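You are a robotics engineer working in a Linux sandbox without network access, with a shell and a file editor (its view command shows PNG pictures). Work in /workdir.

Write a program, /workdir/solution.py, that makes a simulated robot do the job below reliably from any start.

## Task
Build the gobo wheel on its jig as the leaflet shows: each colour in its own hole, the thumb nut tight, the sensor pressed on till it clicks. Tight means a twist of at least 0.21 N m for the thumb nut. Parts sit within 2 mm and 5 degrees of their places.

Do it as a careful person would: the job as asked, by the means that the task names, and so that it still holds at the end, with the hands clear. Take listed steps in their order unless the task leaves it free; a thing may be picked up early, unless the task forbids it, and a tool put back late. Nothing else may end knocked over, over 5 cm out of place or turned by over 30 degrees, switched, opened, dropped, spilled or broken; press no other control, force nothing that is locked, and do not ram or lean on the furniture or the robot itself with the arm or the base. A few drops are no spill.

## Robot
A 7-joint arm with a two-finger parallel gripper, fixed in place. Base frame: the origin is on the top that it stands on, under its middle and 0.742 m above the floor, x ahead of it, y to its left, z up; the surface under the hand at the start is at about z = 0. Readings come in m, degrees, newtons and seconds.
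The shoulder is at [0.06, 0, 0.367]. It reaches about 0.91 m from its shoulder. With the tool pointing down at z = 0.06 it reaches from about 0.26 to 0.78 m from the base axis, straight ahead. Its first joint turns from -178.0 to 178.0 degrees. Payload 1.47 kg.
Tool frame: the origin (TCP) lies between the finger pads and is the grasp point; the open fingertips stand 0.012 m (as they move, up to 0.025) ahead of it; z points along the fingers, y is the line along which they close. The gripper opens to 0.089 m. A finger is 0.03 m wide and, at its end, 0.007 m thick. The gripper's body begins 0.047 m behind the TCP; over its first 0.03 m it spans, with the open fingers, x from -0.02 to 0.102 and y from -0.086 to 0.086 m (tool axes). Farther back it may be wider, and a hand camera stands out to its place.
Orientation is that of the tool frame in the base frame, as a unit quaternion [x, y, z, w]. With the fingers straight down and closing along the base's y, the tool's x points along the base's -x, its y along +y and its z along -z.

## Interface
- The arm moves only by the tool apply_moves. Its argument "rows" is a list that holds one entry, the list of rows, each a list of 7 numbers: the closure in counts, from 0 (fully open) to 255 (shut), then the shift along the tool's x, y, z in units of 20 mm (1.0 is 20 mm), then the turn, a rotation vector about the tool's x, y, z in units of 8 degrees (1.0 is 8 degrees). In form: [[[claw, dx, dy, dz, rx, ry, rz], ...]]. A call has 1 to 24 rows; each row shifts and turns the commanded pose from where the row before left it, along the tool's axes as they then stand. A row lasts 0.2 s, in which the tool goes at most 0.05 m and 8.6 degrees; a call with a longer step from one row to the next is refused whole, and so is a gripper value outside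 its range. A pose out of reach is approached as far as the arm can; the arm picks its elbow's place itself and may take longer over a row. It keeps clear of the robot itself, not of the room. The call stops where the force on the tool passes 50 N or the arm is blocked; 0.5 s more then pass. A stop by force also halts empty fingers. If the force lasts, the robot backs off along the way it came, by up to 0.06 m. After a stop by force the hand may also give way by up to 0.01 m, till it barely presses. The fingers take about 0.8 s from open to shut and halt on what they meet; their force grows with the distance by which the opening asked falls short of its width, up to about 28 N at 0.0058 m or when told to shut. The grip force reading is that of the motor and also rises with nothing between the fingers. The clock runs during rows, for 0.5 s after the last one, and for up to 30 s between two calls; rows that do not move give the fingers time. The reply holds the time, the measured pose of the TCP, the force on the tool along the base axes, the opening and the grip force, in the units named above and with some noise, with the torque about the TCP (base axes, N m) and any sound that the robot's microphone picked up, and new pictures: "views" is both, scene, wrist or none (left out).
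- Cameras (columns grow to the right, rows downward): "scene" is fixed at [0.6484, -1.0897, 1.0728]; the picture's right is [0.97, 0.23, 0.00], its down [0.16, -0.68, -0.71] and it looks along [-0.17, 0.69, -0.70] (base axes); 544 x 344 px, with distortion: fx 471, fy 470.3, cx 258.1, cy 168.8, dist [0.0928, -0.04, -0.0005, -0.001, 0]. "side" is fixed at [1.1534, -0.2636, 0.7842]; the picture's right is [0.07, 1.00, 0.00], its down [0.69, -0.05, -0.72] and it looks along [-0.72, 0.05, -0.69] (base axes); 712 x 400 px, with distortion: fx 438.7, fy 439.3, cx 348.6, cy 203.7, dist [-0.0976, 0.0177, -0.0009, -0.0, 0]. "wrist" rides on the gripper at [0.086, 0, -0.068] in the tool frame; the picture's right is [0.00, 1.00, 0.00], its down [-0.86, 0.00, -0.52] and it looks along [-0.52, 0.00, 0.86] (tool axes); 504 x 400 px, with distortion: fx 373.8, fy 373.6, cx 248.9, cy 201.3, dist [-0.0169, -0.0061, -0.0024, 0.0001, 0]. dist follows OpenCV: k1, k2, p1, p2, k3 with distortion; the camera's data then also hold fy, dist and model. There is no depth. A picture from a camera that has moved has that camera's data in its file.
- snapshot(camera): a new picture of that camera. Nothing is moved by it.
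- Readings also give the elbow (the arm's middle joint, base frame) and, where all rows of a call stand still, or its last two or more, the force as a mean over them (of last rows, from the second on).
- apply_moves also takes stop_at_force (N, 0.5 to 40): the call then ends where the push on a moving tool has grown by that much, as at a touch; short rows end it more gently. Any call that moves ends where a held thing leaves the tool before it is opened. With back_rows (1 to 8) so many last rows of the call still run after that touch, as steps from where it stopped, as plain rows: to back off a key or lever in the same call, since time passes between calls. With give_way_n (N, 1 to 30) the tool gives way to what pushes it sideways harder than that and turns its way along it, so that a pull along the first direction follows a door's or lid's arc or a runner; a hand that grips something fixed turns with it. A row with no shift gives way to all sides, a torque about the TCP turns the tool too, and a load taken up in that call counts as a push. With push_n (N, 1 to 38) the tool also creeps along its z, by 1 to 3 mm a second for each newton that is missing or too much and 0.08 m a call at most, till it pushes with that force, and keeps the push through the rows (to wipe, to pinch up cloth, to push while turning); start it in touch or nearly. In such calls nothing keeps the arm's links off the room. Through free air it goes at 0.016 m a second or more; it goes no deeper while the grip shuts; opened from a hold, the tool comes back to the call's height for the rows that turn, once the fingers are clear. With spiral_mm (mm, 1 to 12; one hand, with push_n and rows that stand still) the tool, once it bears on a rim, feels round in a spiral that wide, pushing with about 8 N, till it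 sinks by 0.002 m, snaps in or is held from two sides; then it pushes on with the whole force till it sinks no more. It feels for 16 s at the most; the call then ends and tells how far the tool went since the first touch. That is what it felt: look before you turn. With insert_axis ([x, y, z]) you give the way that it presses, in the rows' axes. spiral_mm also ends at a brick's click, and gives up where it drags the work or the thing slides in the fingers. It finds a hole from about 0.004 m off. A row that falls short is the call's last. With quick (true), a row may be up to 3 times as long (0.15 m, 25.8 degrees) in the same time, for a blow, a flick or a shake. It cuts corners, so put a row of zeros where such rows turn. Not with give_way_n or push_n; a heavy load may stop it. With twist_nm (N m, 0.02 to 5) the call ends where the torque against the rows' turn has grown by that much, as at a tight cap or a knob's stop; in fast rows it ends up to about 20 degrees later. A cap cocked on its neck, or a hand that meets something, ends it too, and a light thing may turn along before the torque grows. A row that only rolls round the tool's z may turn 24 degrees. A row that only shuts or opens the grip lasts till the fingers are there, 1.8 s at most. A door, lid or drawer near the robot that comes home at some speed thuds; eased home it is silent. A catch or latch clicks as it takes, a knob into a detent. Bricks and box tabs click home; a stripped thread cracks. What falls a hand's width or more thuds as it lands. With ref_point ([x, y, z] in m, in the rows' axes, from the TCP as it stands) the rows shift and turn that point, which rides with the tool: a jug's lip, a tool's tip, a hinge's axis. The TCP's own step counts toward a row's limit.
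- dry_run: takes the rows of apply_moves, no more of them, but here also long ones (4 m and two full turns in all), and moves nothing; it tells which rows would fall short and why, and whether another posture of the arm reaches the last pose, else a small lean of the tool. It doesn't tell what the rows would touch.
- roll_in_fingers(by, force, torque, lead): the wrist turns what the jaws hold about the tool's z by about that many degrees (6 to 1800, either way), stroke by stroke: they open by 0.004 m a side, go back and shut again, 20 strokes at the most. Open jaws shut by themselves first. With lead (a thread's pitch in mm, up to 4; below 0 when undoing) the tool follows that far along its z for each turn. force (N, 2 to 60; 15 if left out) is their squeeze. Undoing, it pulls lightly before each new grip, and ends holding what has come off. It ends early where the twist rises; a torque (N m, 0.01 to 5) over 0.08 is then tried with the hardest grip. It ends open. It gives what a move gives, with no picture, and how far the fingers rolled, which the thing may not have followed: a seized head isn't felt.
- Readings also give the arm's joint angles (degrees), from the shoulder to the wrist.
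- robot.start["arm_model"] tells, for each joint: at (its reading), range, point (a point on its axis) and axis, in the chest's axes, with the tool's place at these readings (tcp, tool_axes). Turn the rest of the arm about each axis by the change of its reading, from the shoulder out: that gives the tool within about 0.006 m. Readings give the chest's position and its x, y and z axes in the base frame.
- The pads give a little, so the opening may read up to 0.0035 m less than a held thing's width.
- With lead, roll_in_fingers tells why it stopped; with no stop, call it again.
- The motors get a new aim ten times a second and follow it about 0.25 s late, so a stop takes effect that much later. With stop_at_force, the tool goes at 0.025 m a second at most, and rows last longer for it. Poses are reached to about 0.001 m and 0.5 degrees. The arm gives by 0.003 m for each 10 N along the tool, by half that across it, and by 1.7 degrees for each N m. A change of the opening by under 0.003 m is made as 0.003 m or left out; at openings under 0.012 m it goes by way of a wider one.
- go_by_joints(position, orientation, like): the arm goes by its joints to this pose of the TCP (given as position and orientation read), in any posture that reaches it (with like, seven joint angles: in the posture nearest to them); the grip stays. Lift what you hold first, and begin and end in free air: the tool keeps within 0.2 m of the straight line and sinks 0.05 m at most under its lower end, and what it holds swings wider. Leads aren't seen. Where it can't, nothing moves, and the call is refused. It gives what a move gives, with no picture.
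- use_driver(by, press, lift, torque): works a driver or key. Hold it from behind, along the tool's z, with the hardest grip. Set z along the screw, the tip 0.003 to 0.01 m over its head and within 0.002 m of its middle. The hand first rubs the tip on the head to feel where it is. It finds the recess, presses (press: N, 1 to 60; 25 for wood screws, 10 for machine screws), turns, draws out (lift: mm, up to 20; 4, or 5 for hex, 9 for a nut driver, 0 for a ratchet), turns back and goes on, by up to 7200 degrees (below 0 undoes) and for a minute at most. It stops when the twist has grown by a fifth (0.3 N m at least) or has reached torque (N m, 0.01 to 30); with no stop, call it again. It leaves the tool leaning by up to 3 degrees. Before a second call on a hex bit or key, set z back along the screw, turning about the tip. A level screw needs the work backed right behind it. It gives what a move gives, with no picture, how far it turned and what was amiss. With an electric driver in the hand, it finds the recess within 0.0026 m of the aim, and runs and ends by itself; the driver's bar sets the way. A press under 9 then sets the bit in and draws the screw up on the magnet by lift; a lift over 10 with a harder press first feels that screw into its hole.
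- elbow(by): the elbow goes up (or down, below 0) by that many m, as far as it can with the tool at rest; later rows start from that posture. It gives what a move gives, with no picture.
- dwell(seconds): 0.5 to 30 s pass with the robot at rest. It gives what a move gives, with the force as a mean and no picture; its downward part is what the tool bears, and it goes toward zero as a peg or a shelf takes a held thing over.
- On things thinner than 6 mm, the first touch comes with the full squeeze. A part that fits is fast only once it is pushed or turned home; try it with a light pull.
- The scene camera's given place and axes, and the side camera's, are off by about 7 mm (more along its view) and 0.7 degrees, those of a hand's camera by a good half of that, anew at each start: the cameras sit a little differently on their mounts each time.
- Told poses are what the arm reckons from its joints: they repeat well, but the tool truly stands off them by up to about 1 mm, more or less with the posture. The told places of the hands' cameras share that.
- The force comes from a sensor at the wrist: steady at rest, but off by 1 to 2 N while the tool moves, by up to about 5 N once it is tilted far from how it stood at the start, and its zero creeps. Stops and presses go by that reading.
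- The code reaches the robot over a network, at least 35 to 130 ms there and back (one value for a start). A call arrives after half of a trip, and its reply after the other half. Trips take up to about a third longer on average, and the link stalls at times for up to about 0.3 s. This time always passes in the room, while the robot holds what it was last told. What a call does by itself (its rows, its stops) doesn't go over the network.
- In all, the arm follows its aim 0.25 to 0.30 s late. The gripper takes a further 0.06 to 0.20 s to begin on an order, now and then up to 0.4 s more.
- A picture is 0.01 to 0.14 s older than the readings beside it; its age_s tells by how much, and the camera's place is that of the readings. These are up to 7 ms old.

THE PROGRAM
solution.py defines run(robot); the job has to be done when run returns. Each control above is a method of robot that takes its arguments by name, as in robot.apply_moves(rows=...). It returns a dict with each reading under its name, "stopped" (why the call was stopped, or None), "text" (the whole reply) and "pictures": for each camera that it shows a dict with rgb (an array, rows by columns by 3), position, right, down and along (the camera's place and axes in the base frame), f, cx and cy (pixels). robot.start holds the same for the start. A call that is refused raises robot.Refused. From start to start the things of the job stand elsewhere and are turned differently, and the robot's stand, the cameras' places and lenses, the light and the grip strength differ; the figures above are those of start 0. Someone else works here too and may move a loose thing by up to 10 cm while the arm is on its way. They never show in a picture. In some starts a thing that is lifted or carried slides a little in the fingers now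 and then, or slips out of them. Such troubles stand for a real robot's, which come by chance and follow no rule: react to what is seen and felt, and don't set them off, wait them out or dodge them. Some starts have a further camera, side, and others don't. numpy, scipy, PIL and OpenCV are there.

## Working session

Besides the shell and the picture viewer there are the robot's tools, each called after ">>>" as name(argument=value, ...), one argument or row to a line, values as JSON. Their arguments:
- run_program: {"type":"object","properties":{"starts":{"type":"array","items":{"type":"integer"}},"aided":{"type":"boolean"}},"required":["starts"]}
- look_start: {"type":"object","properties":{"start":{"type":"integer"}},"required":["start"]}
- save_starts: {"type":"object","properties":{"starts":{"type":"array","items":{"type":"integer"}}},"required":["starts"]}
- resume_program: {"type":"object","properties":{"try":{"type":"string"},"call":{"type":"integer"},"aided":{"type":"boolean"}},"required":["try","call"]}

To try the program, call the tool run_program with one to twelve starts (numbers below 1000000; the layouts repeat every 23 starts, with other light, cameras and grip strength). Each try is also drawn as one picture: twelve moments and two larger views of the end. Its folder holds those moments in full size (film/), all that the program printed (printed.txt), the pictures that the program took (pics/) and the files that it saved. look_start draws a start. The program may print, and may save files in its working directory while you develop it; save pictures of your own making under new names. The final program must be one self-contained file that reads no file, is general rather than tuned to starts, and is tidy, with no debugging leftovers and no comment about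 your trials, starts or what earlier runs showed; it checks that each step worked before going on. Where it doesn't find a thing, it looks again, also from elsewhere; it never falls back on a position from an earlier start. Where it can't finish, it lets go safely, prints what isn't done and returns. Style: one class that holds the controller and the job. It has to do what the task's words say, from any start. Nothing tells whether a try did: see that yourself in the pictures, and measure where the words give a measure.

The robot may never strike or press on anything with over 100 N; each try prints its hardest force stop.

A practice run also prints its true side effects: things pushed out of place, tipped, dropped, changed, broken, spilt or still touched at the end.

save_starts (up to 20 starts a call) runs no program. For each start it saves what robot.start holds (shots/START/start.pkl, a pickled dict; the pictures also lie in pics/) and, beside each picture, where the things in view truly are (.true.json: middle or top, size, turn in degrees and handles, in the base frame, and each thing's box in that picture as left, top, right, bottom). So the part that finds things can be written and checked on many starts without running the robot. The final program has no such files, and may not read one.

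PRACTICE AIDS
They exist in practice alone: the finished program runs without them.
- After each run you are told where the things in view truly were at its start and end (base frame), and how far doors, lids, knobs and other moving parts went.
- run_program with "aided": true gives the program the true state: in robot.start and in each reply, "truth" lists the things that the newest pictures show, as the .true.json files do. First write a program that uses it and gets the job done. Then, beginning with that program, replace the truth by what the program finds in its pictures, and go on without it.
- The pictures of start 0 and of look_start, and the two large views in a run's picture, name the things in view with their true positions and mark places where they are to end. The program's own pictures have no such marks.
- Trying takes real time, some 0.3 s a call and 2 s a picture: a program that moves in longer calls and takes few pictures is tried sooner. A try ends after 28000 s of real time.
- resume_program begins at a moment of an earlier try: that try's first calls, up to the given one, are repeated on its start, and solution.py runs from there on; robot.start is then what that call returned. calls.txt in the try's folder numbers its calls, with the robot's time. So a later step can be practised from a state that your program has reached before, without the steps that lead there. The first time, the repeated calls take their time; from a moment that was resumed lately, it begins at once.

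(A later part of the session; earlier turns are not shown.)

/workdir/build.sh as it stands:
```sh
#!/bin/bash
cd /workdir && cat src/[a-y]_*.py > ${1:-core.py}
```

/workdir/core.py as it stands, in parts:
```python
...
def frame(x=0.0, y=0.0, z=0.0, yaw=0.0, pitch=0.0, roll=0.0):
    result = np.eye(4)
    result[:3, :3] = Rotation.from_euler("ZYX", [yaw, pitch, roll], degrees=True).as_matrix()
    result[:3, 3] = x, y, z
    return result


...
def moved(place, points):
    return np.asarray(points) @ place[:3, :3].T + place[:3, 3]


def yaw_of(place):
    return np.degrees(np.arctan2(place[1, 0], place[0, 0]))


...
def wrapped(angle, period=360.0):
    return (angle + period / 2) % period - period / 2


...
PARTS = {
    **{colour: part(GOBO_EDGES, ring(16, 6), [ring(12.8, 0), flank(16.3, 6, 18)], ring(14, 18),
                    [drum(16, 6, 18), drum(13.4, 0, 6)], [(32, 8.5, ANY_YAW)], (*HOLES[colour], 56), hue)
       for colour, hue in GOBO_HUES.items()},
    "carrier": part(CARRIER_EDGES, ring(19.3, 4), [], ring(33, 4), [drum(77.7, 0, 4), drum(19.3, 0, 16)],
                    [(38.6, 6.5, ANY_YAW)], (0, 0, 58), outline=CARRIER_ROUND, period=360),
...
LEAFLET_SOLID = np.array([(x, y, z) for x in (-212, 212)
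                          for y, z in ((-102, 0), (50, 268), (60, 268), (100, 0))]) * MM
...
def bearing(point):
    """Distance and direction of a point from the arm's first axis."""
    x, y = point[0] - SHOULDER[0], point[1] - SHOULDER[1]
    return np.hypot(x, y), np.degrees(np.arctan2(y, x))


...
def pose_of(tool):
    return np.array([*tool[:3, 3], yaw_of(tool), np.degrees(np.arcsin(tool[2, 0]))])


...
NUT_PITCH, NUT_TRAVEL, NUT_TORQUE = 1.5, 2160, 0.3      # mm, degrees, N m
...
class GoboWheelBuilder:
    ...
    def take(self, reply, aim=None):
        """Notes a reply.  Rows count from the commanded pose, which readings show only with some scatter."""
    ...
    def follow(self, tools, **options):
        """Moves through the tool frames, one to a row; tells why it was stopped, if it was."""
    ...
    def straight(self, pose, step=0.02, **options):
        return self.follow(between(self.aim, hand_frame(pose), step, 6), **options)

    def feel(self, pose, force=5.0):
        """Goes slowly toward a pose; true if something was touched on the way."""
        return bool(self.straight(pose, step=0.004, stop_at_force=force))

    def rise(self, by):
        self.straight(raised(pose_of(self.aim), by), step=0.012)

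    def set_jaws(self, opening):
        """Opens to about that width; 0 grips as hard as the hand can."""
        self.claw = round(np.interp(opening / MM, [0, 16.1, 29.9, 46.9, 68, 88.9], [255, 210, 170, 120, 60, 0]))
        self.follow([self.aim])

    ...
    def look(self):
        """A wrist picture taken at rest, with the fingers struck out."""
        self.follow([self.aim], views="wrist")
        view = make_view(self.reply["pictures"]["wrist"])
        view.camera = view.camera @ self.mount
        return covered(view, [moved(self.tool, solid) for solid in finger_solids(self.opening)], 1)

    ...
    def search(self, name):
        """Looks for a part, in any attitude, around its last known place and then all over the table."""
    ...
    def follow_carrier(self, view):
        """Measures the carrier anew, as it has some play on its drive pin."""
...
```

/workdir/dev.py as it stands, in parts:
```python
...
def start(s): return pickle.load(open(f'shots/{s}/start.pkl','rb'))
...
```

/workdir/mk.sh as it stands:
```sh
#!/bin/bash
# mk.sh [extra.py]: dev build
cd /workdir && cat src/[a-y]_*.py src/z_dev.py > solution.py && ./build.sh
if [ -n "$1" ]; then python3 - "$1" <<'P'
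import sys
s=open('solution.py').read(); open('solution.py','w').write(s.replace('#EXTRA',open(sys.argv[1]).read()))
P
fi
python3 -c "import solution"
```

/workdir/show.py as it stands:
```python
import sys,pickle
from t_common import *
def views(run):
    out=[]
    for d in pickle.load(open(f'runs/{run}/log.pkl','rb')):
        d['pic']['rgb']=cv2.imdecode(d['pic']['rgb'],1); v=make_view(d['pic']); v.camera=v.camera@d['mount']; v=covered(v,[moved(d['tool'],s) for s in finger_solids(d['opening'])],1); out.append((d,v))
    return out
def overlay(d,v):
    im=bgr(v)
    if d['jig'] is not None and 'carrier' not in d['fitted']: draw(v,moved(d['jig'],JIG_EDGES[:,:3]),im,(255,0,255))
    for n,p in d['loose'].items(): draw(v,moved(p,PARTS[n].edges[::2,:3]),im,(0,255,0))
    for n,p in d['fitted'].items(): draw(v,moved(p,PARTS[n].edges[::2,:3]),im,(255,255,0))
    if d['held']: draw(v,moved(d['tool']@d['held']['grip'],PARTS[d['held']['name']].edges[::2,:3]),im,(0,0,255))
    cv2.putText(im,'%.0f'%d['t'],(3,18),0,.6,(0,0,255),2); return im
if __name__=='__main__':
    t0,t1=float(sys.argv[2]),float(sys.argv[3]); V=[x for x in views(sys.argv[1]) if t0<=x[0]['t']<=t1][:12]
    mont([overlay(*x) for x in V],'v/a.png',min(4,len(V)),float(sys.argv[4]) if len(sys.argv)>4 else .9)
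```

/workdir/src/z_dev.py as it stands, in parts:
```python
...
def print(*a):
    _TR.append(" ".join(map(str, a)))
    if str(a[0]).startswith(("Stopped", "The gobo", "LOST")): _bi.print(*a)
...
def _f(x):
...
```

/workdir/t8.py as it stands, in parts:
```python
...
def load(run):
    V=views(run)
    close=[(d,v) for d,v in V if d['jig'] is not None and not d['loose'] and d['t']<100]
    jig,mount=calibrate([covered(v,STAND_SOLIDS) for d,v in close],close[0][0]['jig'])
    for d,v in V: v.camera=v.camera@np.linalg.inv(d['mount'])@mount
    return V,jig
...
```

```bash
cd /workdir && cat src/b_vision.py
```

```text
# ---------------------------------------------------------------- pictures

def pixels(view, points, camera=None):
    """Where points of the base frame show in a view; those behind it land far outside."""
    camera = view.camera if camera is None else camera
    local = (points - camera[:3, 3]) @ camera[:3, :3]
    depth = local[..., 2:]
    uv = local[..., :2] / np.maximum(depth, 1e-3) * view.focal + view.centre
    return np.where(depth > 1e-3, uv, -1e4)


def sample(image, uv):
    count = uv.size // 2
    grid = np.resize(np.float32(uv), (count // 256 + 1, 256, 2))
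    values = cv2.remap(image, grid, None, cv2.INTER_LINEAR)
    return values.reshape(-1, *image.shape[2:])[:count].reshape(uv.shape[:-1] + image.shape[2:])


def covered(view, solids, margin=3):
    """The view with those pixels struck out in which the solids show."""
    hidden = np.zeros(view.usable.shape, np.uint8)
    for corners in solids:
        local = (corners - view.camera[:3, 3]) @ view.camera[:3, :3]
        front, back = local[local[:, 2] > 0.005], local[local[:, 2] <= 0.005]
        if len(front):
            cuts = [a + (b - a) * (a[2] - 0.005) / (a[2] - b[2]) for a in front for b in back]
            uv = pixels(view, np.vstack([front, *cuts]), np.eye(4))
            cv2.fillConvexPoly(hidden, cv2.convexHull(uv.round().astype(np.int32)), 1)
    hidden = cv2.dilate(hidden, np.ones((2 * margin + 1,) * 2, np.uint8))
    return SimpleNamespace(**{**vars(view), "usable": view.usable * (1 - hidden)})


def edge_field(rgb):
    """Per pixel, the edge's direction as a doubled angle, of length near 1 if clear, and edge density."""
    smooth = cv2.GaussianBlur(rgb, (0, 0), 0.9)
    gx, gy = (cv2.Sobel(smooth, cv2.CV_32F, *order, scale=1 / 8) for order in ((1, 0), (0, 1)))
    xx, yy, xy = (gx * gx).mean(2), (gy * gy).mean(2), (gx * gy).mean(2)
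    field = np.dstack([yy - xx, -2 * xy]) / (xx + yy + FAINT_EDGE ** 2)[..., None]
    return np.dstack([field, cv2.GaussianBlur(np.linalg.norm(field, axis=2), (0, 0), 10)])


def make_view(picture):
    focal = np.array([picture["f"], picture.get("fy", picture["f"])])
    centre = np.array([picture["cx"], picture["cy"]])
    matrix = np.array([[focal[0], 0, centre[0]], [0, focal[1], centre[1]], [0, 0, 1]])
    raw = np.asarray(picture["rgb"], np.float32)
    lookup, _ = cv2.initUndistortRectifyMap(matrix, np.array(picture.get("dist", np.zeros(5))), None,
                                            matrix, raw.shape[1::-1], cv2.CV_32FC2)
    rgb = cv2.remap(raw, lookup, None, cv2.INTER_CUBIC, borderMode=cv2.BORDER_REPLICATE)
    usable = cv2.remap(np.ones(raw.shape[:2], np.float32), lookup, None, cv2.INTER_NEAREST)
    camera = np.eye(4)
    camera[:3] = np.transpose([picture[key] for key in ("right", "down", "along", "position")])
    return SimpleNamespace(rgb=rgb, field=edge_field(rgb), focal=focal, centre=centre, camera=camera,
                           usable=cv2.erode(usable, np.ones((7, 7), np.uint8), borderValue=0))


def level_grid(low, high, cell, z=0.0):
    xs, ys = (np.arange(a, b + cell / 2, cell) for a, b in zip(low, high))
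    return np.dstack([*np.meshgrid(xs, ys), np.full((len(ys), len(xs)), z)])


def around(place, span, cell):
    return level_grid(place[:2, 3] - span, place[:2, 3] + span, cell, place[2, 3]).reshape(-1, 3)


def layers(spots, heights):
    return np.vstack([spots * [1, 1, 0] + [0, 0, z] for z in heights])


def match(view, edges, spots, turns):
    """For each turn and spot of a shape: the share of its samples that agree, and that are in view.

    An edge sample agrees by its direction; a sample with no tangent stands for printed matter.
    """
    field = np.dstack([view.field, np.ones_like(view.usable)]) * view.usable[..., None]
    to_camera = view.camera[:3, :3]
    origins = np.float32((spots - view.camera[:3, 3]) @ to_camera).T[..., None]
    (fx, fy), (cx, cy) = view.focal.tolist(), view.centre.tolist()
    agree, seen = np.zeros((2, len(turns), len(spots)))
    for (k, turn), first in product(enumerate(turns), range(0, len(spots), 2000)):
        points, tangents = (np.float32(part @ turn[:3, :3].T @ to_camera).T[:, None]
                            for part in (edges[:, :3], edges[:, 3:]))
        x, y, z = origins[:, first:first + 2000] + points
        z = np.maximum(z, 1e-4)
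        x, y = x / z, y / z
        found = cv2.remap(field, x * fx + cx, y * fy + cy, cv2.INTER_LINEAR)
        a, b = tangents[0] - x * tangents[2], tangents[1] - y * tangents[2]
        along = (found[..., 0] * (a * a - b * b) + found[..., 1] * 2 * a * b) / (a * a + b * b + 1e-9)
        agree[k, first:first + 2000] = np.where(edges[:, 3:].any(1), along, found[..., 2]).mean(1)
        seen[k, first:first + 2000] = found[..., 3].mean(1)
    return agree, seen


def support(views, edges, spots, turns):
    """How well a shape shows in the views taken together; one that is barely in view scores low."""
    agree, seen = np.sum([match(view, edges, spots, turns) for view in views], 0)
    return agree / np.maximum(seen, 0.7)


def best_place(scores, spots, turns):
    turn, spot = np.unravel_index(scores.argmax(), scores.shape)
    return frame(*spots[spot]) @ turns[turn], scores.max()


def yaws(step, middle=0.0, span=180.0):
    return [frame(yaw=middle + angle) for angle in np.arange(-span, span, step)]


def peaks(view, edges, least, z=0.0):
    """The spots at that height at which a round shape shows best in a view."""
    cell = 1.7 * (view.camera[2, 3] - z) / view.focal[0]
    middle = view.camera[:2, 3]
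    grid = level_grid(np.maximum(middle - 320 * cell, REACH[0]), np.minimum(middle + 320 * cell, REACH[1]), cell, z)
    near = (np.abs(pixels(view, grid + edges[:, :3].mean(0)) - view.centre) < 1.05 * view.centre).all(2)
    scores = np.zeros(near.shape, np.float32)
    scores[near] = support([view], edges[::2], grid[near], [np.eye(4)])[0]
    tops = (scores > least) & (scores == cv2.dilate(scores, np.ones((7, 7), np.uint8)))
    return grid[tops][np.argsort(-scores[tops])[:30]]


def find_jig(views):
    """The jig's place and how well it shows, sought from round things as large as its flange."""
    spots = np.vstack([peaks(view, ring(22, 58, count=48), 0.3)[:8] for view in views])
    if not len(spots):
        return np.eye(4), 0.0
    place, _ = best_place(support(views, JIG_EDGES, spots, yaws(2)), spots, yaws(2))
    spots, turns = around(place, 0.004, 0.001), yaws(0.5, yaw_of(place), 3)
    return best_place(support(views, JIG_EDGES, spots, turns), spots, turns)


def find_leaflet(views):
    """The leaflet's place and how well it shows: first by its print, then by its lines."""
    def scores(edges, spots, turns, chance):
        total = 0.0
        for view in views:
            sight = view.camera[:3, 3] - spots - [0, 0, 0.13]
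            normals = np.array([turn[:3, :3] @ LEAFLET_NORMAL for turn in turns])
            facing = np.maximum(normals @ sight.T, 0) / np.maximum(np.linalg.norm(sight, axis=1), 0.3) ** 3
            agree, seen = match(view, edges, spots, turns)
            total = total + facing * (agree - chance * seen)
        return total

    spots, turns = level_grid(*REACH, 0.03).reshape(-1, 3), yaws(10)
    place, _ = best_place(scores(LEAFLET_PRINT, spots, turns, 0.3), spots, turns)
    spots, turns = around(place, 0.075, 0.003), yaws(1, yaw_of(place), 15)
    place, _ = best_place(scores(LEAFLET_EDGES, spots, turns, 0.2), spots, turns)
    return place, shows(views, LEAFLET_EDGES, place)


def nudge(change):
    """The frame of a small shift and turn (a rotation vector in radians)."""
    result = np.eye(4)
    result[:3, :3], result[:3, 3] = cv2.Rodrigues(change[3:])[0], change[:3]
    return result


def nearest_edges(view, uv, normals, reach):
    """The strongest edge near each pixel, across the given normal, and whether there is one."""
    steps = np.arange(-reach - 1, reach + 1.01, 0.25)
    profiles = sample(view.rgb, uv[:, None] + normals[:, None] * steps[:, None])
    profiles = cv2.GaussianBlur(profiles, (9, 1), 2.5, borderType=cv2.BORDER_REPLICATE)
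    contrast = np.linalg.norm(profiles[:, 8:] - profiles[:, :-8], axis=2)
    crest = (contrast[:, 1:-1] >= contrast[:, 2:]) & (contrast[:, 1:-1] > contrast[:, :-2])
    strength = contrast[:, 1:-1] * crest * np.exp(-(steps[5:-5] / reach) ** 2)
    found = uv + normals * steps[5:-5][strength.argmax(1), None]
    return found, (strength.max(1) > 2 * FAINT_EDGE) & (sample(view.usable, found)[:] > 0.99)


def fit(views, edges, place, doubt, mount_doubt=(0,) * 6, reaches=(5, 3, 2, 2), visible=True):
    """Lays a shape onto its edges in the views: its place, and the correction to the camera's mount.

    Each doubt holds the expected errors along and about the three own axes, in mm and degrees.
    """
    scale = np.r_[doubt, mount_doubt] * np.tile(np.repeat([MM, np.pi / 180], 3), 2)
    free = np.flatnonzero(scale)

    def project(change, shift=0.0):
        points = moved(place @ nudge(change[:6]), edges[:, :3] + shift * edges[:, 3:])
        return np.array([pixels(view, points, view.camera @ nudge(change[6:])) for view in views])

    change = np.zeros(12)
    for reach in reaches:
        uv = project(change)
        along = project(change, 1e-4) - uv
        normals = along[..., ::-1] * [1, -1] / (np.linalg.norm(along, axis=2, keepdims=True) + 1e-12)
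        found, valid = map(np.array, zip(*[nearest_edges(*each, reach) for each in zip(views, uv, normals)]))
        valid &= visible
        slopes = np.array([((project(change + 0.01 * scale * np.eye(12)[k]) - uv) * normals).sum(2)[valid] / 0.01
                           for k in free]).T
        gaps, now = ((found - uv) * normals).sum(2)[valid], change[free] / scale[free]
        step = np.zeros(len(free))
        for tolerance in (reach, reach / 2, 1.0, 0.6, 0.5, 0.5):
            weighted = slopes.T / (1 + ((gaps - slopes @ step) / tolerance) ** 2)
            step = np.linalg.solve(weighted @ slopes + np.eye(len(free)), weighted @ gaps - now)
        change[free] += step * scale[free]
    return place @ nudge(change[:6]), nudge(change[6:])


def calibrate(views, jig):
    """The jig's exact place and the correction to the camera's mount, from views taken at several yaws."""
    pairs = []
    for view in views:
        spots = np.vstack([around(jig, 0.021, 0.0015) + view.camera[:3, 2] * depth * MM for depth in range(-24, 25, 8)])
        turns = yaws(1.5, yaw_of(jig), 4.5)
        own, _ = best_place(support([view], JIG_EDGES, spots, turns), spots, turns)
        own, _ = fit([view], JIG_EDGES, own, (2, 2, 6, 1, 1, 1))
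        pairs.append((view, pixels(view, moved(own, JIG_EDGES[:, :3]))))

    def solution(change):
        scaled = change * np.r_[4, 4, 2, MOUNT_DOUBT] * np.repeat([MM, 1, MM, np.pi / 180], [2, 1, 3, 3])
        return jig @ frame(*scaled[:2], yaw=scaled[2]), nudge(scaled[3:])

    def misses(change):
        place, mount = solution(change)
        points = moved(place, JIG_EDGES[:, :3])
        return np.concatenate([change, *((pixels(view, points, view.camera @ mount) - uv).ravel() / 3
                                         for view, uv in pairs)])

    jig, mount = solution(least_squares(misses, np.zeros(9), loss="soft_l1").x)
    views = [SimpleNamespace(**{**vars(view), "camera": view.camera @ mount}) for view in views]
    jig, rest = fit(views, JIG_EDGES, jig, (2, 2, 0, 0, 0, 1), MOUNT_DOUBT, reaches=(3, 2, 2))
    return jig, mount @ rest


def shows(views, edges, place):
    turn = place.copy()
    turn[:3, 3] = 0
    return support(views, edges, place[None, :3, 3], [turn]).item()


def near_edges(view, name, place):
    """A part's edges that a close view has a clear sight of."""
    shape = PARTS[name]
    to_camera = moved(np.linalg.inv(place), view.camera[:3, 3]) - shape.foot[:, :3]
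    facing = (np.cross(shape.foot[:, 3:], [0, 0, 1]) * to_camera).sum(1) > 0.015
    edges = np.vstack([shape.edges, shape.foot[facing]])
    return edges[sample(view.usable, pixels(view, moved(place, edges[:, :3]))) > 0.99]


def locate(view, name, place, spots):
    """A standing part's exact place near one of the spots in a close view, and how well it shows."""
    edges, turning = near_edges(view, name, place), bool(PARTS[name].period)
    if len(edges) < 12:
        return place, 0.0
    turns = yaws(2, yaw_of(place) + 1, 7) if turning else [np.eye(4)]
    place, _ = best_place(support([view], edges, spots, turns), spots, turns)
    place, _ = fit([view], edges, place, (1, 1, 0, 0, 0, 2 * turning), reaches=(3, 2, 2))
    return place, shows([view], edges, place)


def stayed_put(before, after, name, place):
    """Whether a held part, at that place in the first view, shows at the same pixels in the second."""
    outline = covered(before, [moved(place, solid) for solid in PARTS[name].solids], 2).usable < before.usable
    pattern = before.field[..., :2] * outline[..., None]
    scores = cv2.matchTemplate(np.float32(after.field[..., :2]), np.float32(pattern[30:-30, 3:-3]), cv2.TM_CCORR)
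    return scores[28:33].max() == scores.max()


def locate_held(view, name, place, tool, white):
    """A held part's place; between the pads it can only slide and pivot."""
    shape, edges = PARTS[name], near_edges(view, name, place)
    pads = frame(*moved(place, shape.middle) - tool[:3, 3]) @ tool
    inner = np.linalg.inv(pads) @ place
    edges = np.c_[moved(inner, edges[:, :3]), edges[:, 3:] @ inner[:3, :3].T]
    spots = moved(pads, [(x * MM, 0, z * MM) for x in range(-12, 13) for z in range(-6, 13)])
    turns = [frame(*-tool[:3, 3]) @ tool @ frame(pitch=angle) for angle in range(-32, 33, 4)]
    scores = support([view], edges, spots, turns)
    scores -= np.abs(np.arange(-32, 33, 4))[:, None] / 150 + np.linalg.norm(spots - pads[:3, 3], axis=1) / 0.07
    foreign = np.float32(likeness(name, view.rgb / white) < 0.3) * view.usable
    for row, turn in zip(scores, turns):
        row -= sample(foreign, pixels(view, spots[:, None] + moved(turn @ inner, shape.core))).mean(1)
    return fit([view], edges, best_place(scores, spots, turns)[0], HELD_DOUBT, reaches=(3, 2, 2))[0] @ inner


def colours_at(view, points):
    uv = pixels(view, points)
    return sample(view.rgb, uv)[sample(view.usable, uv) > 0.99]


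def colour_at(view, points):
    colours = colours_at(view, points)
    return np.median(colours, 0) if len(colours) else np.zeros(3)


def paper_white(views, leaflet):
    """The colour of the leaflet's bare paper, against which all colours are judged."""
    points = moved(leaflet, [on_leaflet(*spot) for spot in product(range(-190, 191, 10), range(15, 290, 10))]
                   * np.array(MM))
    found = np.vstack([colours_at(view, points) for view in views
                       if (view.camera[:3, 3] - points[0]) @ leaflet[:3, :3] @ LEAFLET_NORMAL > 0.05])
    return np.median(found[found.sum(1) > np.percentile(found.sum(1), 60)], 0)


def hsv(colours):
    flat = cv2.cvtColor(np.float32(colours).reshape(-1, 1, 3), cv2.COLOR_RGB2HSV)
    return np.moveaxis(flat.reshape(np.shape(colours)), -1, 0)


def likeness(name, colours):
    """From 0 to 1, how well white-balanced colours suit a part."""
    hue, saturation, value = hsv(colours)
    if PARTS[name].hue is None:
        return np.clip((0.26 - saturation) / 0.1, 0, 1) * ((value > 0.55) | (name in PLATES))
    return np.exp(-(wrapped(hue - PARTS[name].hue) / 20) ** 4) * np.clip((saturation - 0.08) / 0.15, 0, 1)


def rules_out(name, colour):
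    """Whether a colour clearly belongs to another part; glare and deep shade leave that open."""
    _, saturation, value = hsv(colour)
    return (saturation > 0.35) & (value > 0.15) & (likeness(name, colour) < 0.3)


def settle_on(views, name, place):
    """A part's exact place near a rough one, with its yaw if that matters, and how well it shows."""
    shape = PARTS[name]
    if name == "sensor":
        spots, turns = around(place, 0.004, 0.001), yaws(4)
        scores = support(views, shape.edges, spots, turns)
        for row, turn in zip(scores, turns):
            lamp = moved(frame(*spots[row.argmax()]) @ turn, SENSOR_LAMP)
            red, green, _ = np.mean([colour_at(view, lamp) for view in views], 0)
            row += 0.5 * (red - green) / (red + green + 1)
        place, _ = best_place(scores, spots, turns)
    else:
        place, _ = fit(views, shape.outline, place, (2, 2, 0, 0, 0, 0), reaches=(3, 2))
        if shape.period:
            spots, turns = place[None, :3, 3], yaws(1, 0, shape.period / 2)
            place, _ = best_place(support(views, shape.edges, spots, turns), spots, turns)
    if shape.period:
        place, _ = fit(views, shape.edges, place, (1.5, 1.5, 0, 0, 0, 3), reaches=(2, 2))
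    return place, shows(views, shape.edges, place)


def sightings(view, names, white, believed, z=0.0):
    """Everything in a view that is shaped like one of the named parts."""
    found = []
    for kin in {id(PARTS[name].edges): name for name in names}.values():
        shape = PARTS[kin]
        spots = peaks(view, shape.outline, 0.3 if kin == "sensor" else 0.45, z)
        if kin == "sensor":
            spots = [spot for spot in spots if likeness(kin, colour_at(view, spot + shape.probe) / white) > 0.2]
        if kin in believed and shape.period:
            spots = [*spots, believed[kin][:3, 3]]
        for spot in spots:
            place, score = settle_on([view], kin, frame(*spot))
            if score > 0.5:
                colour = colour_at(view, moved(place, shape.probe)) / white
                found.append(SimpleNamespace(edges=shape.edges, place=place, score=score, colour=colour))
    return found


def identify(found, names, believed):
    """Shares the sighted things out among the named parts; a part's last known place counts for it."""
    plates = [(sight.place, PARTS[name].radius) for sight in found for name in PLATES
              if sight.edges is PARTS[name].edges and sight.score > 0.6]
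    things = []
    for sight in sorted(found, key=lambda each: -each.score):
        if sight.edges is CARRIER_EDGES or sight.edges is DISC_EDGES or all(
                apart(place, sight.place) > radius for place, radius in plates):
            thing = next((each for each in things if apart(each[0].place, sight.place) < 0.012), [])
            if not thing:
                things.append(thing)
            thing.append(sight)
    merits, choices = np.zeros((len(names), len(things))), {}
    for (i, name), (k, thing) in product(enumerate(names), enumerate(things)):
        sights = [sight for sight in thing if sight.edges is PARTS[name].edges]
        if not sights or sights[0].score < thing[0].score - 0.15:
            continue
        colour = max((sight.colour for sight in sights if sight.score > 0.7 * sights[0].score),
                     key=lambda each: hsv(each)[1])
        suits = likeness(name, colour)
        shift = apart(believed[name], sights[0].place) if name in believed else FARTHEST_SHIFT
        stayed = shift < 0.012
        if stayed and not rules_out(name, colour):
            suits = 1.0
        if sights[0].score * suits > 0.5 and shift <= FARTHEST_SHIFT:
            merits[i, k] = sights[0].score * suits + 0.3 * stayed + 0.02 * min(len(sights), 3)
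            choices[i, k] = sights[0]
    return {names[i]: choices[i, k] for i, k in zip(*linear_sum_assignment(-merits)) if (i, k) in choices}


def in_sight(points, eye, solids, slack=0.0006):
    """Which points have a line to the eye that cuts no deeper than the slack into any of the solids."""
    free = np.ones(len(points), bool)
    for corners in solids:
        planes = ConvexHull(corners).equations
        rates = (eye - points) @ planes[:, :3].T
        crossings = -(points @ planes[:, :3].T + planes[:, 3] + slack) / np.where(rates, rates, 1e-12)
        free &= np.where(rates < 0, crossings, 0).max(1) >= np.where(rates < 0, 1, crossings).min(1)
    return free


def seen_from(name, edges, eye):
    """Which of a part's edge samples show from an eye, given in the part's frame."""
    shown = in_sight(edges[:, :3], eye, PARTS[name].solids)
    if name == "sensor":
        return shown
    in_profile = np.abs(unit(edges[:, :2]) @ unit(eye[:2])) < 0.135
    return shown & ((edges[:, 5] == 0) | (in_profile & (abs(unit(eye)[2]) < 0.8)))


def clearance(points, solids):
    """Roughly how far each point is from the table and the solids."""
    hulls = (ConvexHull(corners).equations for corners in solids)
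    return np.min([points[:, 2], *((points @ planes[:, :3].T + planes[:, 3]).max(1) for planes in hulls)], 0)


def attitudes(name, step):
    """The turns, about that many degrees apart, in which a part may come to rest."""
    if name == "sensor":
        lying = [*product((-30, 0, 30), (0, 90, 180, 270)), (90, 0), (-90, 0)]
        return [frame(0, 0, 0, yaw, *each) for each in lying for yaw in range(0, 360, step)]
    step, most = (step // 2, 50) if name in PLATES else (step, 181)
    return [frame(yaw=yaw, pitch=lean) for lean in range(0, most, step)
            for yaw in np.linspace(0, 360, 1 + int(360 / step * np.sin(np.radians(lean))), endpoint=False)]


def comes_to_rest(views, name, place, white, jig, solids):
    """A fallen part's exact place near a rough one, and how well outline, colour and support bear it out."""
    shape = PARTS[name]
    edges, eyes = shape.outline if name in PLATES else shape.rims, [view.camera[:3, 3] for view in views]
    for reaches in ((6, 4), (3, 2)):
        visible = np.array([seen_from(name, edges, moved(np.linalg.inv(place), eye)) for eye in eyes])
        for shown, eye in zip(visible, eyes):
            shown[shown] = in_sight(moved(place, edges[shown, :3]), eye, solids)
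        place, _ = fit(views, edges, place, (3, 3, 3, 10, 10, 10 * (name == "sensor")),
                       reaches=reaches, visible=visible)
    turn = frame(*-place[:3, 3]) @ place
    agree, seen = sum((np.ravel(match(view, edges[shown], place[None, :3, 3], [turn])) * shown.sum()
                       for view, shown in zip(views, visible) if shown.any()), np.zeros(2))

    body = moved(place, shape.core)
    colours = np.vstack([colours_at(view, body[in_sight(body, view.camera[:3, 3], solids)]) for view in views]) / white
    if not len(colours):
        return place, 0.0
    off_colour = rules_out(name, colours).mean() + max(0.25 - likeness(name, colours).mean(), 0)

    corners = moved(place, shape.corners)
    sunk = -clearance(corners, [moved(jig, each) for each in JIG_BODY]).min()
    adrift = np.clip((max(sunk, clearance(corners, solids).min()) - 0.001) / 0.015, 0, 0.25)
    return place, agree / max(seen, 1.5 * len(shape.outline)) - off_colour - adrift


def find_fallen(views, name, spots, step, white, jig, solids):
    """Places and scores, the best first, of a part that lies in any attitude with its middle near a spot."""
    shape = PARTS[name]
    room = clearance(spots, solids)
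    in_hole = (np.abs(np.linalg.norm(spots[:, :2] - jig[:2, 3], axis=1) - 0.056) < 0.008) & (spots[:, 2] < 0.074)
    least = np.where(in_hole, 0.001, shape.middle[2] - 0.0025)
    spots = spots[(room > least) & (room < min(shape.radius, 0.03) + 0.004)]
    clear, tint = [], np.zeros(len(spots))
    for view in views:
        uv = pixels(view, spots)
        clear.append(sample(view.usable, uv) > 0.99)
        clear[-1][clear[-1]] = in_sight(spots[clear[-1]], view.camera[:3, 3], solids)
        suited = cv2.GaussianBlur(likeness(name, view.rgb / white), (0, 0), 10) * (view.field[..., 2] > 0.15)
        tint += clear[-1] * sample(suited, uv)
    likely = tint > 0.1 * np.maximum(np.sum(clear, 0), 2)
    if not likely.any():
        return []

    spots, turns = spots[likely], attitudes(name, step)
    edges = (shape.outline if name in PLATES else shape.rims)[::3]
    totals = np.zeros((2, len(turns), len(spots)))
    for view, shown in zip(views, np.array(clear)[:, likely]):
        soft = SimpleNamespace(**{**vars(view), "field": cv2.GaussianBlur(view.field, (0, 0), 2)})
        for k, turn in enumerate(turns if shown.any() else []):
            eye = (view.camera[:3, 3] - spots[shown].mean(0)) @ turn[:3, :3]
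            facing = edges[seen_from(name, edges, eye)] - np.r_[shape.middle, 0, 0, 0]
            totals[:, k, shown] += np.vstack(match(soft, facing, spots[shown], [turn]))

    scores, options = totals[0] / np.maximum(totals[1], 1.5), []
    axes = np.array([turn[:3, :3] if name == "sensor" else turn[:3, 2:3] for turn in turns])
    for _ in range(36):
        k, spot = np.unravel_index(scores.argmax(), scores.shape)
        rough = frame(*spots[spot]) @ turns[k] @ frame(*-shape.middle)
        options.append(comes_to_rest(views, name, rough, white, jig, solids))
        alike = (axes * axes[k]).sum(1).min(1) > np.cos(np.radians(1.5 * step))
        nearby = np.linalg.norm(spots - spots[spot], axis=1)
        scores[:, nearby < 0.025] *= 0.93
        scores[np.ix_(alike, nearby < 0.008)] = -1
    return sorted(options, key=lambda option: -option[1])


def map_table(views, known, table_colour):
    """On a 1 cm grid: how high unknown things may stand, and where the bare top has been seen.

    Whatever lies on a line of sight to the bare top, the plain floor or a known thing is free air.
    """
    grid = level_grid(*REACH, MAP_CELL)
    heights, bare = np.full(grid.shape[:2], UNKNOWN_HEIGHT), np.zeros(grid.shape[:2], bool)
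    for view in views:
        rgb = cv2.GaussianBlur(view.rgb, (0, 0), 2) + 1
        ratio = np.log(rgb / table_colour)
        top = (np.ptp(ratio, axis=2) < 0.1) & (np.abs(ratio.mean(2) + 0.25) < 0.65)
        top = cv2.morphologyEx(np.float32(top), cv2.MORPH_OPEN, np.ones((9, 9), np.uint8))
        plain = (view.field[..., 2] < 0.28) & (np.ptp(ratio, axis=2) < 0.45)
        unknown = covered(view, known, 6).usable
        free = np.maximum.reduce([top, plain, 1 - unknown]) * view.usable
        bare |= sample(top * unknown, pixels(view, grid)) > 0.99
        for z in np.arange(0, UNKNOWN_HEIGHT, 0.01):
            heights = np.where(sample(free, pixels(view, grid + [0, 0, z])) > 0.99, np.minimum(heights, z), heights)
    return cv2.dilate(heights, np.ones((3, 3), np.uint8)), bare
```

```bash
cd /workdir && cat x_exp.py; cat > x_exp2.py <<'E'
def _main(b):
    r = b.robot
    _bi.print(r.start["text"])
    _bi.print(r.start["joint angles"], _f(pose_of(b.tool)))
    b.claw = 140
    x = b.take(r.elbow(by=0.3)); _bi.print(x["joint angles"], _f(pose_of(b.tool)), x["opening"])
    for i in range(4):
        x = b.take(r.roll_in_fingers(by=540, force=20, torque=NUT_TORQUE, lead=NUT_PITCH))
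        _bi.print(x["fingers rolled"], x["stopped"], x["joint angles"], _f(pose_of(b.tool)), x["opening"], x["time_s"])
        if x["stopped"] and "torque" in x["stopped"]: break
        x = b.take(r.elbow(by=0.3)); _bi.print(x["joint angles"], _f(pose_of(b.tool)), x["opening"])
    _bi.print(x["text"])
E
./mk.sh x_exp2.py
```

```text
def _main(b):
    r=b.robot; P=_bi.print; b.claw=255
    def show(w): P(w,b.reply['time_s'],b.reply['position'],_f(pose_of(b.tool)),b.reply.get('mean force'),b.reply.get('heard'),b.reply['stopped'])
    p0=pose_of(b.tool)
    for gain in (0.0003,0.00045):
        for f in (8,12,16,20,20):
            side=np.array(b.reply['mean force'])*[1,1,0]*gain if f>8 else np.zeros(3)
            b.follow([frame(*side)@b.aim]*4,push_n=f); show(f)
        b.straight(raised(p0,.006)); show('free'); b.feel(raised(p0,-.004),4)
    for f in (10,20,30,38):
        try: b.follow([b.aim]*4,push_n=f,give_way_n=1); show(f)
        except r.Refused as e: P(e); break
        if b.clicked(): break
    b.rise(.03)
```

>>> resume_program(
  try="019_start116",
  call=307,
)

```text
start 116: the program ran to its end; ended at 580 s after 6 calls; force stops 0; side effects: none; picture: runs/023_start116/film.png
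truly, at the start (base frame, m): gobo carrier middle [0.2, 0.657, 0.008], turned -19.0 degrees; red gobo middle [0.059, 0.393, 0.009], turned -3.0 degrees; white gobo middle [0.321, 0.147, 0.009], turned -84.0 degrees; green gobo middle [0.367, 0.077, 0.009], turned 89.0 degrees; orange gobo middle [0.427, 0.429, 0.009], turned -63.0 degrees; purple gobo middle [0.463, 0.112, 0.009], turned -49.0 degrees; yellow gobo middle [0.208, 0.251, 0.009], turned -155.0 degrees; blue gobo middle [0.168, 0.468, 0.009], turned 0.0 degrees; pink gobo middle [0.408, 0.507, 0.009], turned -161.0 degrees; retaining disc middle [0.475, 0.241, 0.007], turned -175.0 degrees; nylon collar middle [0.317, 0.282, 0.005], turned -35.0 degrees; thumb nut middle [0.373, 0.261, 0.007], turned -90.0 degrees; index sensor middle [0.265, -0.106, 0.011], turned 151.0 degrees
truly, at the end (base frame, m): gobo carrier middle [0.287, 0.419, 0.066], turned -92.0 degrees; red gobo middle [0.321, 0.374, 0.065], turned -47.0 degrees; white gobo middle [0.341, 0.407, 0.065], turned -28.0 degrees; green gobo middle [0.336, 0.445, 0.065], turned -154.0 degrees; orange gobo middle [0.308, 0.471, 0.065], turned -27.0 degrees; purple gobo middle [0.27, 0.472, 0.065], turned -52.0 degrees; yellow gobo middle [0.239, 0.449, 0.065], turned -148.0 degrees; blue gobo middle [0.231, 0.411, 0.065], turned -25.0 degrees; pink gobo middle [0.249, 0.378, 0.065], turned -136.0 degrees; retaining disc middle [0.286, 0.419, 0.081], turned -92.0 degrees; nylon collar middle [0.287, 0.419, 0.092], turned -68.0 degrees; thumb nut middle [0.286, 0.419, 0.104], turned -110.0 degrees; index sensor middle [0.265, -0.106, 0.011], turned 151.0 degrees; leaflet middle [0.675, 0.289, 0.133], turned -95.0 degrees
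time_s: 455.9
position: [0.2866, 0.4186, 0.1317]
orientation: [-0.479, 0.878, 0.002, 0.005]
contact_force: [0.1, -0.2, -0.3]
mean force: [0.0, -0.1, -0.33]
moment: [0.02, 0.02, 0.0]
opening: 0.0444
gripper_force: 0.0
joint angles: [84.5, 21.4, -22.5, 127.5, 14.6, 32.8, 173.8]
elbow: [0.094, 0.1489, 0.6219]
chest position: [0.0, 0.0001, 0.367]
chest axes: [[1.0, 0.0, 0.0], [0.0, 1.0, 0.0], [0.0, 0.0, 1.0]]
fingers rolled: 720.0
strokes: 5
[84.5, 21.4, -22.5, 127.5, 14.6, 32.8, 173.8] (286.6 418.6 131.7 y-122.8 t-0.6 tw176)
[84.5, 21.4, -22.5, 127.5, 14.6, 32.8, 173.8] (286.5 418.6 131.7 y-122.8 t-0.6 tw176) 0.0444
540.0 None [80.9, 21.2, -18.8, 127.5, 11.2, 32.5, 176.5] (286.3 418.9 130.2 y-122.6 t-0.5 tw176) 0.0444 495.3
[80.9, 21.2, -18.8, 127.5, 11.2, 32.5, 176.5] (286.3 418.9 130.2 y-122.6 t-0.5 tw176) 0.0444
540.0 None [82.7, 21.9, -20.7, 126.9, 13.0, 33.1, 175.4] (286.7 419.2 128.5 y-122.8 t-0.1 tw176) 0.0444 534.5
[82.7, 21.9, -20.7, 126.9, 13.0, 33.1, 175.4] (286.7 419.2 128.5 y-122.8 t-0.1 tw176) 0.0444
363.0 the twist at the wrist rose to the torque asked for [50.2, 20.8, 11.3, 127.8, -9.4, 31.3, 30.0] (286.4 418.8 126.7 y38.8 t1.0 tw-23) 0.0444 579.7
time_s: 579.7
position: [0.2864, 0.4188, 0.1267]
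orientation: [0.943, 0.332, 0.01, 0.001]
contact_force: [0.3, -0.1, -0.1]
mean force: [0.43, 0.03, -0.08]
moment: [0.01, 0.05, 0.0]
opening: 0.0444
gripper_force: 0.0
joint angles: [50.2, 20.8, 11.3, 127.8, -9.4, 31.3, 30.0]
elbow: [0.1492, 0.1229, 0.6231]
chest position: [0.0, 0.0001, 0.367]
chest axes: [[1.0, 0.0, 0.0], [0.0, 1.0, 0.0], [0.0, 0.0, 1.0]]
fingers rolled: 363.0
strokes: 5
stopped: the twist at the wrist rose to the torque asked for
```

```bash
cd /workdir && cat > sq.py <<'E'
import sys,glob,re
for run in sorted(sum([glob.glob(f'runs/{p}*_start*') for p in sys.argv[1:]],[])):
    try: L=open(run+'/trace.txt').read().split('\n')
    except: continue
    out=[];cur=[];on=False
    for l in L:
        if ' all_sit_right' in l: on=True;cur=[]
        if on and 'follow_carrier' in l: cur.append(re.search(r'<(\S+) (\S+) \S+ y(\S+)',l).groups())
        if on and ' feel' in l: cur.append('F')
        if 'square_carrier' in l: out.append(cur);on=False
    last=[l for l in L if 'follow_carrier' in l]
    print(run[5:],[[c if c=='F' else c[2] for c in o] for o in out], 'end',last and re.search(r'<(\S+) (\S+) \S+ y(\S+)',last[-1]).groups())
E
python3 sq.py 016 019
python3 - <<'E'
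import json,glob,numpy as np,pickle,sys
sys.path.insert(0,'/workdir')
from core import *
for run in sorted(glob.glob('runs/01[69]_start*')):
    L=pickle.load(open(run+'/log.pkl','rb'))[-1]
    pts=np.array([L['jig'][:3,3]+[0,0,z] for z in (0.17,0.2,0.25)])
    pl=ConvexHull(moved(L['leaflet'],LEAFLET_SOLID)).equations
    print(run[-3:], ((pts@pl[:,:3].T+pl[:,3]).max(1)).round(3), round(bearing(L['jig'][:3,3])[0],3),end=' | ')
E
```

```text
016_start100 [] end ('-0.3', '0.2', '1.7')
016_start101 [['-0.0']] end ('-0.0', '0.0', '1.1')
016_start102 [['-1.9', 'F', '-0.1']] end ('0.1', '0.5', '0.4')
016_start103 [['-4.2', 'F', '-0.3']] end ('0.4', '-0.3', '-0.4')
016_start104 [['1.7', 'F', '-0.2']] end ('-0.5', '0.7', '0.8')
016_start105 [['-0.5']] end ('0.6', '0.2', '0.3')
016_start106 [] end []
016_start107 [['0.2']] end ('0.1', '0.4', '0.2')
016_start108 [['-4.4', 'F', '-0.2']] end ('0.7', '0.6', '-0.2')
016_start109 [['-2.8', 'F', '0.2']] end ('0.7', '0.0', '-0.1')
016_start110 [['-1.7', 'F', '-0.2']] end ('0.5', '0.3', '0.1')
016_start111 [['0.4']] end ('0.1', '-0.1', '1.7')
019_start112 [['-1.5', 'F', '-0.7', 'F', '-0.1'], ['1.0', 'F', '-4.0', 'F', '3.8', 'F', '-3.1', 'F']] end ('0.3', '-0.3', '-3.1')
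019_start113 [['0.3']] end ('0.4', '0.0', '0.7')
019_start114 [['-0.5'], ['-0.5']] end ('0.4', '-0.4', '-0.8')
019_start115 [['-5.0', 'F', '0.5']] end ('0.0', '0.7', '1.2')
019_start116 [['0.0']] end ('-0.1', '-0.2', '0.0')
019_start117 [['-1.0', 'F', '0.2']] end ('0.3', '0.4', '0.8')
019_start118 [['0.3']] end ('0.4', '0.3', '1.2')
019_start119 [['-0.3'], ['-0.3']] end ('0.8', '0.6', '0.6')
019_start120 [['-2.5', 'F', '-0.4'], ['-0.5']] end ('0.6', '-0.1', '-0.0')
019_start121 [['-2.7', 'F', '-0.1']] end ('0.3', '0.4', '-0.1')
019_start123 [['-4.5', 'F', '0.3']] end ('-0.3', '0.3', '0.1')
019_start129 [['-4.4', 'F', '-0.0']] end ('0.5', '0.2', '-0.0')
100 [0.353 0.367 0.392] 0.258 | 101 [0.344 0.359 0.384] 0.486 | 102 [0.304 0.318 0.343] 0.391 | 103 [0.338 0.353 0.378] 0.518 | 104 [0.334 0.349 0.374] 0.419 | 105 [0.337 0.352 0.377] 0.468 | 106 [0.318 0.333 0.358] 0.253 | 107 [0.314 0.329 0.354] 0.505 | 108 [0.336 0.351 0.376] 0.293 | 109 [0.321 0.336 0.361] 0.544 | 110 [0.341 0.356 0.381] 0.284 | 111 [0.332 0.347 0.371] 0.545 | 112 [0.33  0.345 0.369] 0.5 | 113 [0.344 0.359 0.383] 0.413 | 114 [0.316 0.331 0.355] 0.541 | 115 [0.317 0.331 0.356] 0.358 | 116 [0.336 0.351 0.376] 0.476 | 117 [0.336 0.351 0.375] 0.374 | 118 [0.327 0.342 0.366] 0.34 | 119 [0.334 0.349 0.374] 0.311 | 120 [0.343 0.358 0.383] 0.475 | 121 [0.341 0.356 0.381] 0.268 | 123 [0.35  0.364 0.389] 0.26 | 129 [0.318 0.332 0.357] 0.252 | 
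```

```bash
cd /workdir && grep -n -B22 "square_carrier" runs/019_start112/trace.txt | tail -24 | cut -c1-190
```

```text
--
266- 397.1 follow_carrier view -> None <0.3 0.2 58.0 y0.4 t0.0> cpu0.0
267-   locate blue [ 0.4559 -0.0381] -2.2 0.94
268- 397.1 sits_right blue view 2.1551 -> True  cpu0.0
269- 397.1 follow_carrier view -> None <0.3 0.2 58.0 y0.4 t0.0> cpu0.0
270-   locate yellow [ 0.0967 -0.2894] -2.2 0.97
271- 397.1 sits_right yellow view 2.1551 -> True  cpu0.0
272- 397.1 follow_carrier view -> None <0.3 0.2 58.0 y0.4 t0.0> cpu0.0
273-   locate purple [0.3514 0.1131] -2.2 0.95
274- 397.1 sits_right purple view 2.1551 -> True  cpu0.0
275- 397.1 all_sit_right [8] -> True  cpu0.6
276- 402.8 travel (557.7 50.1 128.9 y66.9 t0.0 tw61) (557.7 50.1 88.9 y66.9 t0.0 tw61) -> True q[-2, 24, 7, 121, -5, 35, -58] cpu0.1
277- 403.6 follow_carrier view -> None <0.3 -0.2 58.0 y1.0 t0.0> cpu0.0
278- 406.5 feel (557.9 50.3 88.9 y66.9 t0.0 tw61) -> False (557.6 48.9 89.2 y67.0 t-0.0 tw61) F[0.5, -0.5, 0.4] o46.1 cpu0.0
279- 413.4 travel (557.6 50.5 128.9 y66.5 t0.0 tw61) (557.6 50.5 88.9 y66.5 t0.0 tw61) -> True q[-1, 24, 7, 122, -6, 34, -57] cpu0.0
280- 414.3 follow_carrier view -> None <0.0 -0.3 58.0 y-4.0 t0.0> cpu0.0
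281- 417.1 feel (557.9 50.3 88.9 y66.5 t0.0 tw61) -> False (558.1 50.6 88.6 y66.5 t0.1 tw61) F[0.1, -0.9, 0.5] o46.4 cpu0.0
282- 423.6 travel (557.8 50.7 128.9 y76.5 t0.0 tw71) (557.8 50.7 88.9 y76.5 t0.0 tw71) -> True q[-4, 24, 10, 122, -7, 35, -66] cpu0.0
283- 424.5 follow_carrier view -> None <-0.1 -0.0 58.0 y3.8 t0.0> cpu0.0
284- 427.2 feel (557.9 50.3 88.9 y76.5 t0.0 tw71) -> False (557.9 50.5 89.1 y76.5 t-0.0 tw71) F[0.4, -0.3, 0.4] o46.4 cpu0.0
285- 433.7 travel (558.0 50.4 128.9 y66.5 t0.0 tw61) (558.0 50.4 88.9 y66.5 t0.0 tw61) -> True q[-2, 24, 8, 122, -6, 35, -57] cpu0.0
286- 434.6 follow_carrier view -> None <0.3 -0.3 58.0 y-3.1 t0.0> cpu0.0
287- 437.2 feel (557.9 50.3 88.9 y66.5 t0.0 tw61) -> False (558.3 50.5 88.3 y66.4 t0.0 tw61) F[0.3, -0.3, 0.3] o46.7 cpu0.0
288: 444.7 square_carrier -> None  cpu0.7
```

```bash
cd /workdir && grep -n " 40[0-9]\.[0-9] s" runs/019_start112/calls.txt; cat state.py; python3 - <<'E'
import pickle,numpy as np
np.set_printoptions(precision=6,suppress=True)
L=[l for l in pickle.load(open('/workdir/runs/019_start112/log.pkl','rb')) if abs(l['t']-403.6)<.2][0]
import base64
s={k:L[k] for k in ('mount','loose','fitted','jig','leaflet','white')}
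open('/workdir/x_state.txt','w').write(base64.b64encode(pickle.dumps(s)).decode())
E
```

```text
282:282 402.8 s apply_moves
283:283 403.6 s apply_moves
284:284 406.5 s apply_moves
285:285 408.1 s apply_moves
286:286 408.9 s apply_moves
from show import *
class Fake:
    start=dict(opening=.089,orientation=[0,1,0,0],position=[.4,0,.3],stopped=None)
def state(run,t):
    L=pickle.load(open(f'runs/{run}/log.pkl','rb')); d=min(L,key=lambda d:abs(d['t']-t))
    b=GoboWheelBuilder(Fake())
    for k in ('jig','leaflet','loose','fitted','white','mount','tool','opening'): setattr(b,k,d[k])
    b.aim=b.tool; b.held=d['held'] and SimpleNamespace(**d['held'])
    if 'heights' in L[-1]: b.heights,b.bare=L[-1]['heights'],L[-1]['bare']
    return b,d
def f(x): return "<%.1f %.1f %.1f y%.1f>" % (*(x[:3, 3] * 1000), yaw_of(x))
```

```bash
cd /workdir && cat > x_exp3.py <<E
import base64
_S = _pk.loads(base64.b64decode("$(cat x_state.txt)"))
def _main(b):
    vars(b).update(_S); P=_bi.print
    width, tips, turns = PARTS["carrier"].grips[0]
    b.claw=121
    def ask():
        b.follow_carrier(b.look()); return round(wrapped(yaw_of(b.fitted["carrier"]) - yaw_of(b.jig)),1)
    top=pose_of(b.aim)
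    for mode,target in (("plain",0),("plain",0),("look",0),("look",0),("look",2),("look",0),("look",-2),("look",0)):
        b.straight(top); a0=ask(); out=[mode,target,a0]
        pose=np.r_[b.jig[:2,3],0.0889,top[3],0]
        b.feel(pose)
        if mode=="look": out+=["down",ask()]
        b.set_jaws(0)
        if mode=="look": out+=["shut",ask(),b.reply["mean force"]]; a0=out[-2]
        y0=yaw_of(b.tool)
        b.follow([frame(*b.jig[:2, 3], yaw=target-a0) @ frame(*-b.jig[:2, 3]) @ b.aim]); out+=["hand",round(yaw_of(b.tool)-y0,1),b.reply["contact_force"]]
        if mode=="look": out+=["turned",ask()]
        b.set_jaws(width+0.008)
        if mode=="look": out+=["open",ask()]
        b.rise(0.04); out+=["up",ask()]
        P(*out)
E
./mk.sh x_exp3.py
```

```text
(no output)
```

>>> resume_program(
  try="019_start112",
  call=283,
)

```text
start 112: the program ran to its end; ended at 510 s after 88 calls; force stops 0; side effects: none; picture: runs/024_start112/film.png
truly, at the start (base frame, m): gobo carrier middle [0.723, 0.21, 0.008], turned -104.0 degrees; red gobo middle [0.509, -0.088, 0.009], turned 62.0 degrees; white gobo middle [0.525, -0.152, 0.009], turned 84.0 degrees; green gobo middle [0.428, 0.161, 0.009], turned -143.0 degrees; orange gobo middle [0.496, 0.238, 0.009], turned 98.0 degrees; purple gobo middle [0.255, -0.154, 0.009], turned -79.0 degrees; yellow gobo middle [0.324, -0.19, 0.009], turned 82.0 degrees; blue gobo middle [0.343, 0.062, 0.009], turned 82.0 degrees; pink gobo middle [0.411, -0.095, 0.009], turned -144.0 degrees; retaining disc middle [0.805, -0.079, 0.007], turned 46.0 degrees; nylon collar middle [0.714, -0.108, 0.005], turned -94.0 degrees; thumb nut middle [0.199, 0.051, 0.007], turned 22.0 degrees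; index sensor middle [0.289, 0.144, 0.011], turned -86.0 degrees
truly, at the end (base frame, m): gobo carrier middle [0.558, 0.051, 0.066], turned -174.0 degrees; red gobo middle [0.519, 0.011, 0.065], turned 16.0 degrees; white gobo middle [0.554, -0.004, 0.065], turned 107.0 degrees; green gobo middle [0.591, 0.006, 0.065], turned -117.0 degrees; orange gobo middle [0.613, 0.038, 0.065], turned 71.0 degrees; purple gobo middle [0.609, 0.076, 0.065], turned -100.0 degrees; yellow gobo middle [0.581, 0.102, 0.065], turned 108.0 degrees; blue gobo middle [0.543, 0.105, 0.065], turned 97.0 degrees; pink gobo middle [0.512, 0.082, 0.065], turned -150.0 degrees; retaining disc middle [0.622, -0.119, 0.007], turned 38.0 degrees; nylon collar middle [0.714, -0.108, 0.005], turned -94.0 degrees; thumb nut middle [0.199, 0.051, 0.007], turned 22.0 degrees; index sensor middle [0.289, 0.144, 0.011], turned -86.0 degrees; leaflet middle [0.588, -0.327, 0.133], turned -175.0 degrees
plain 0 1.0 hand -1.0 [0.0, -0.1, 0.4] up -4.2
plain 0 -4.5 hand 4.4 [0.4, -0.7, 3.0] up 6.6
look 0 4.7 down 6.4 shut 4.4 [0.54, -0.55, 0.52] hand -4.1 [0.5, 0.0, 0.5] turned 0.5 open -4.0 up -4.0
look 0 -3.6 down -0.9 shut -5.0 [0.31, -0.6, 0.87] hand 5.0 [-0.4, -1.0, 1.1] turned 5.4 open 7.1 up 7.1
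look 2 5.0 down 7.0 shut 4.8 [0.57, -0.62, 0.43] hand -3.0 [0.2, -0.4, 0.9] turned 0.9 open 1.2 up 1.7
look 0 3.7 down 3.8 shut 0.8 [-0.13, -0.25, 0.54] hand -0.8 [0.8, -0.3, 0.4] turned 0.0 open -3.4 up 0.7
look -2 0.8 down -3.5 shut 0.1 [-0.09, -0.04, 0.5] hand -1.8 [-0.8, 0.0, 0.5] turned -4.7 open -4.7 up -4.6
look 0 -4.7 down -0.7 shut -0.5 [-0.07, -0.43, 0.31] hand 0.5 [0.4, -0.4, 0.1] turned -1.0 open -1.1 up -3.9
```

```bash
cd /workdir && cat show.py; python3 show.py 024_start112 400 432 0.8
```

```text
import sys,pickle
from t_common import *
def views(run):
    out=[]
    for d in pickle.load(open(f'runs/{run}/log.pkl','rb')):
        d['pic']['rgb']=cv2.imdecode(d['pic']['rgb'],1); v=make_view(d['pic']); v.camera=v.camera@d['mount']; v=covered(v,[moved(d['tool'],s) for s in finger_solids(d['opening'])],1); out.append((d,v))
    return out
def overlay(d,v):
    im=bgr(v)
    if d['jig'] is not None and 'carrier' not in d['fitted']: draw(v,moved(d['jig'],JIG_EDGES[:,:3]),im,(255,0,255))
    for n,p in d['loose'].items(): draw(v,moved(p,PARTS[n].edges[::2,:3]),im,(0,255,0))
    for n,p in d['fitted'].items(): draw(v,moved(p,PARTS[n].edges[::2,:3]),im,(255,255,0))
    if d['held']: draw(v,moved(d['tool']@d['held']['grip'],PARTS[d['held']['name']].edges[::2,:3]),im,(0,0,255))
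    cv2.putText(im,'%.0f'%d['t'],(3,18),0,.6,(0,0,255),2); return im
if __name__=='__main__':
    t0,t1=float(sys.argv[2]),float(sys.argv[3]); V=[x for x in views(sys.argv[1]) if t0<=x[0]['t']<=t1][:12]
    mont([overlay(*x) for x in V],'v/a.png',min(4,len(V)),float(sys.argv[4]) if len(sys.argv)>4 else .9)
```

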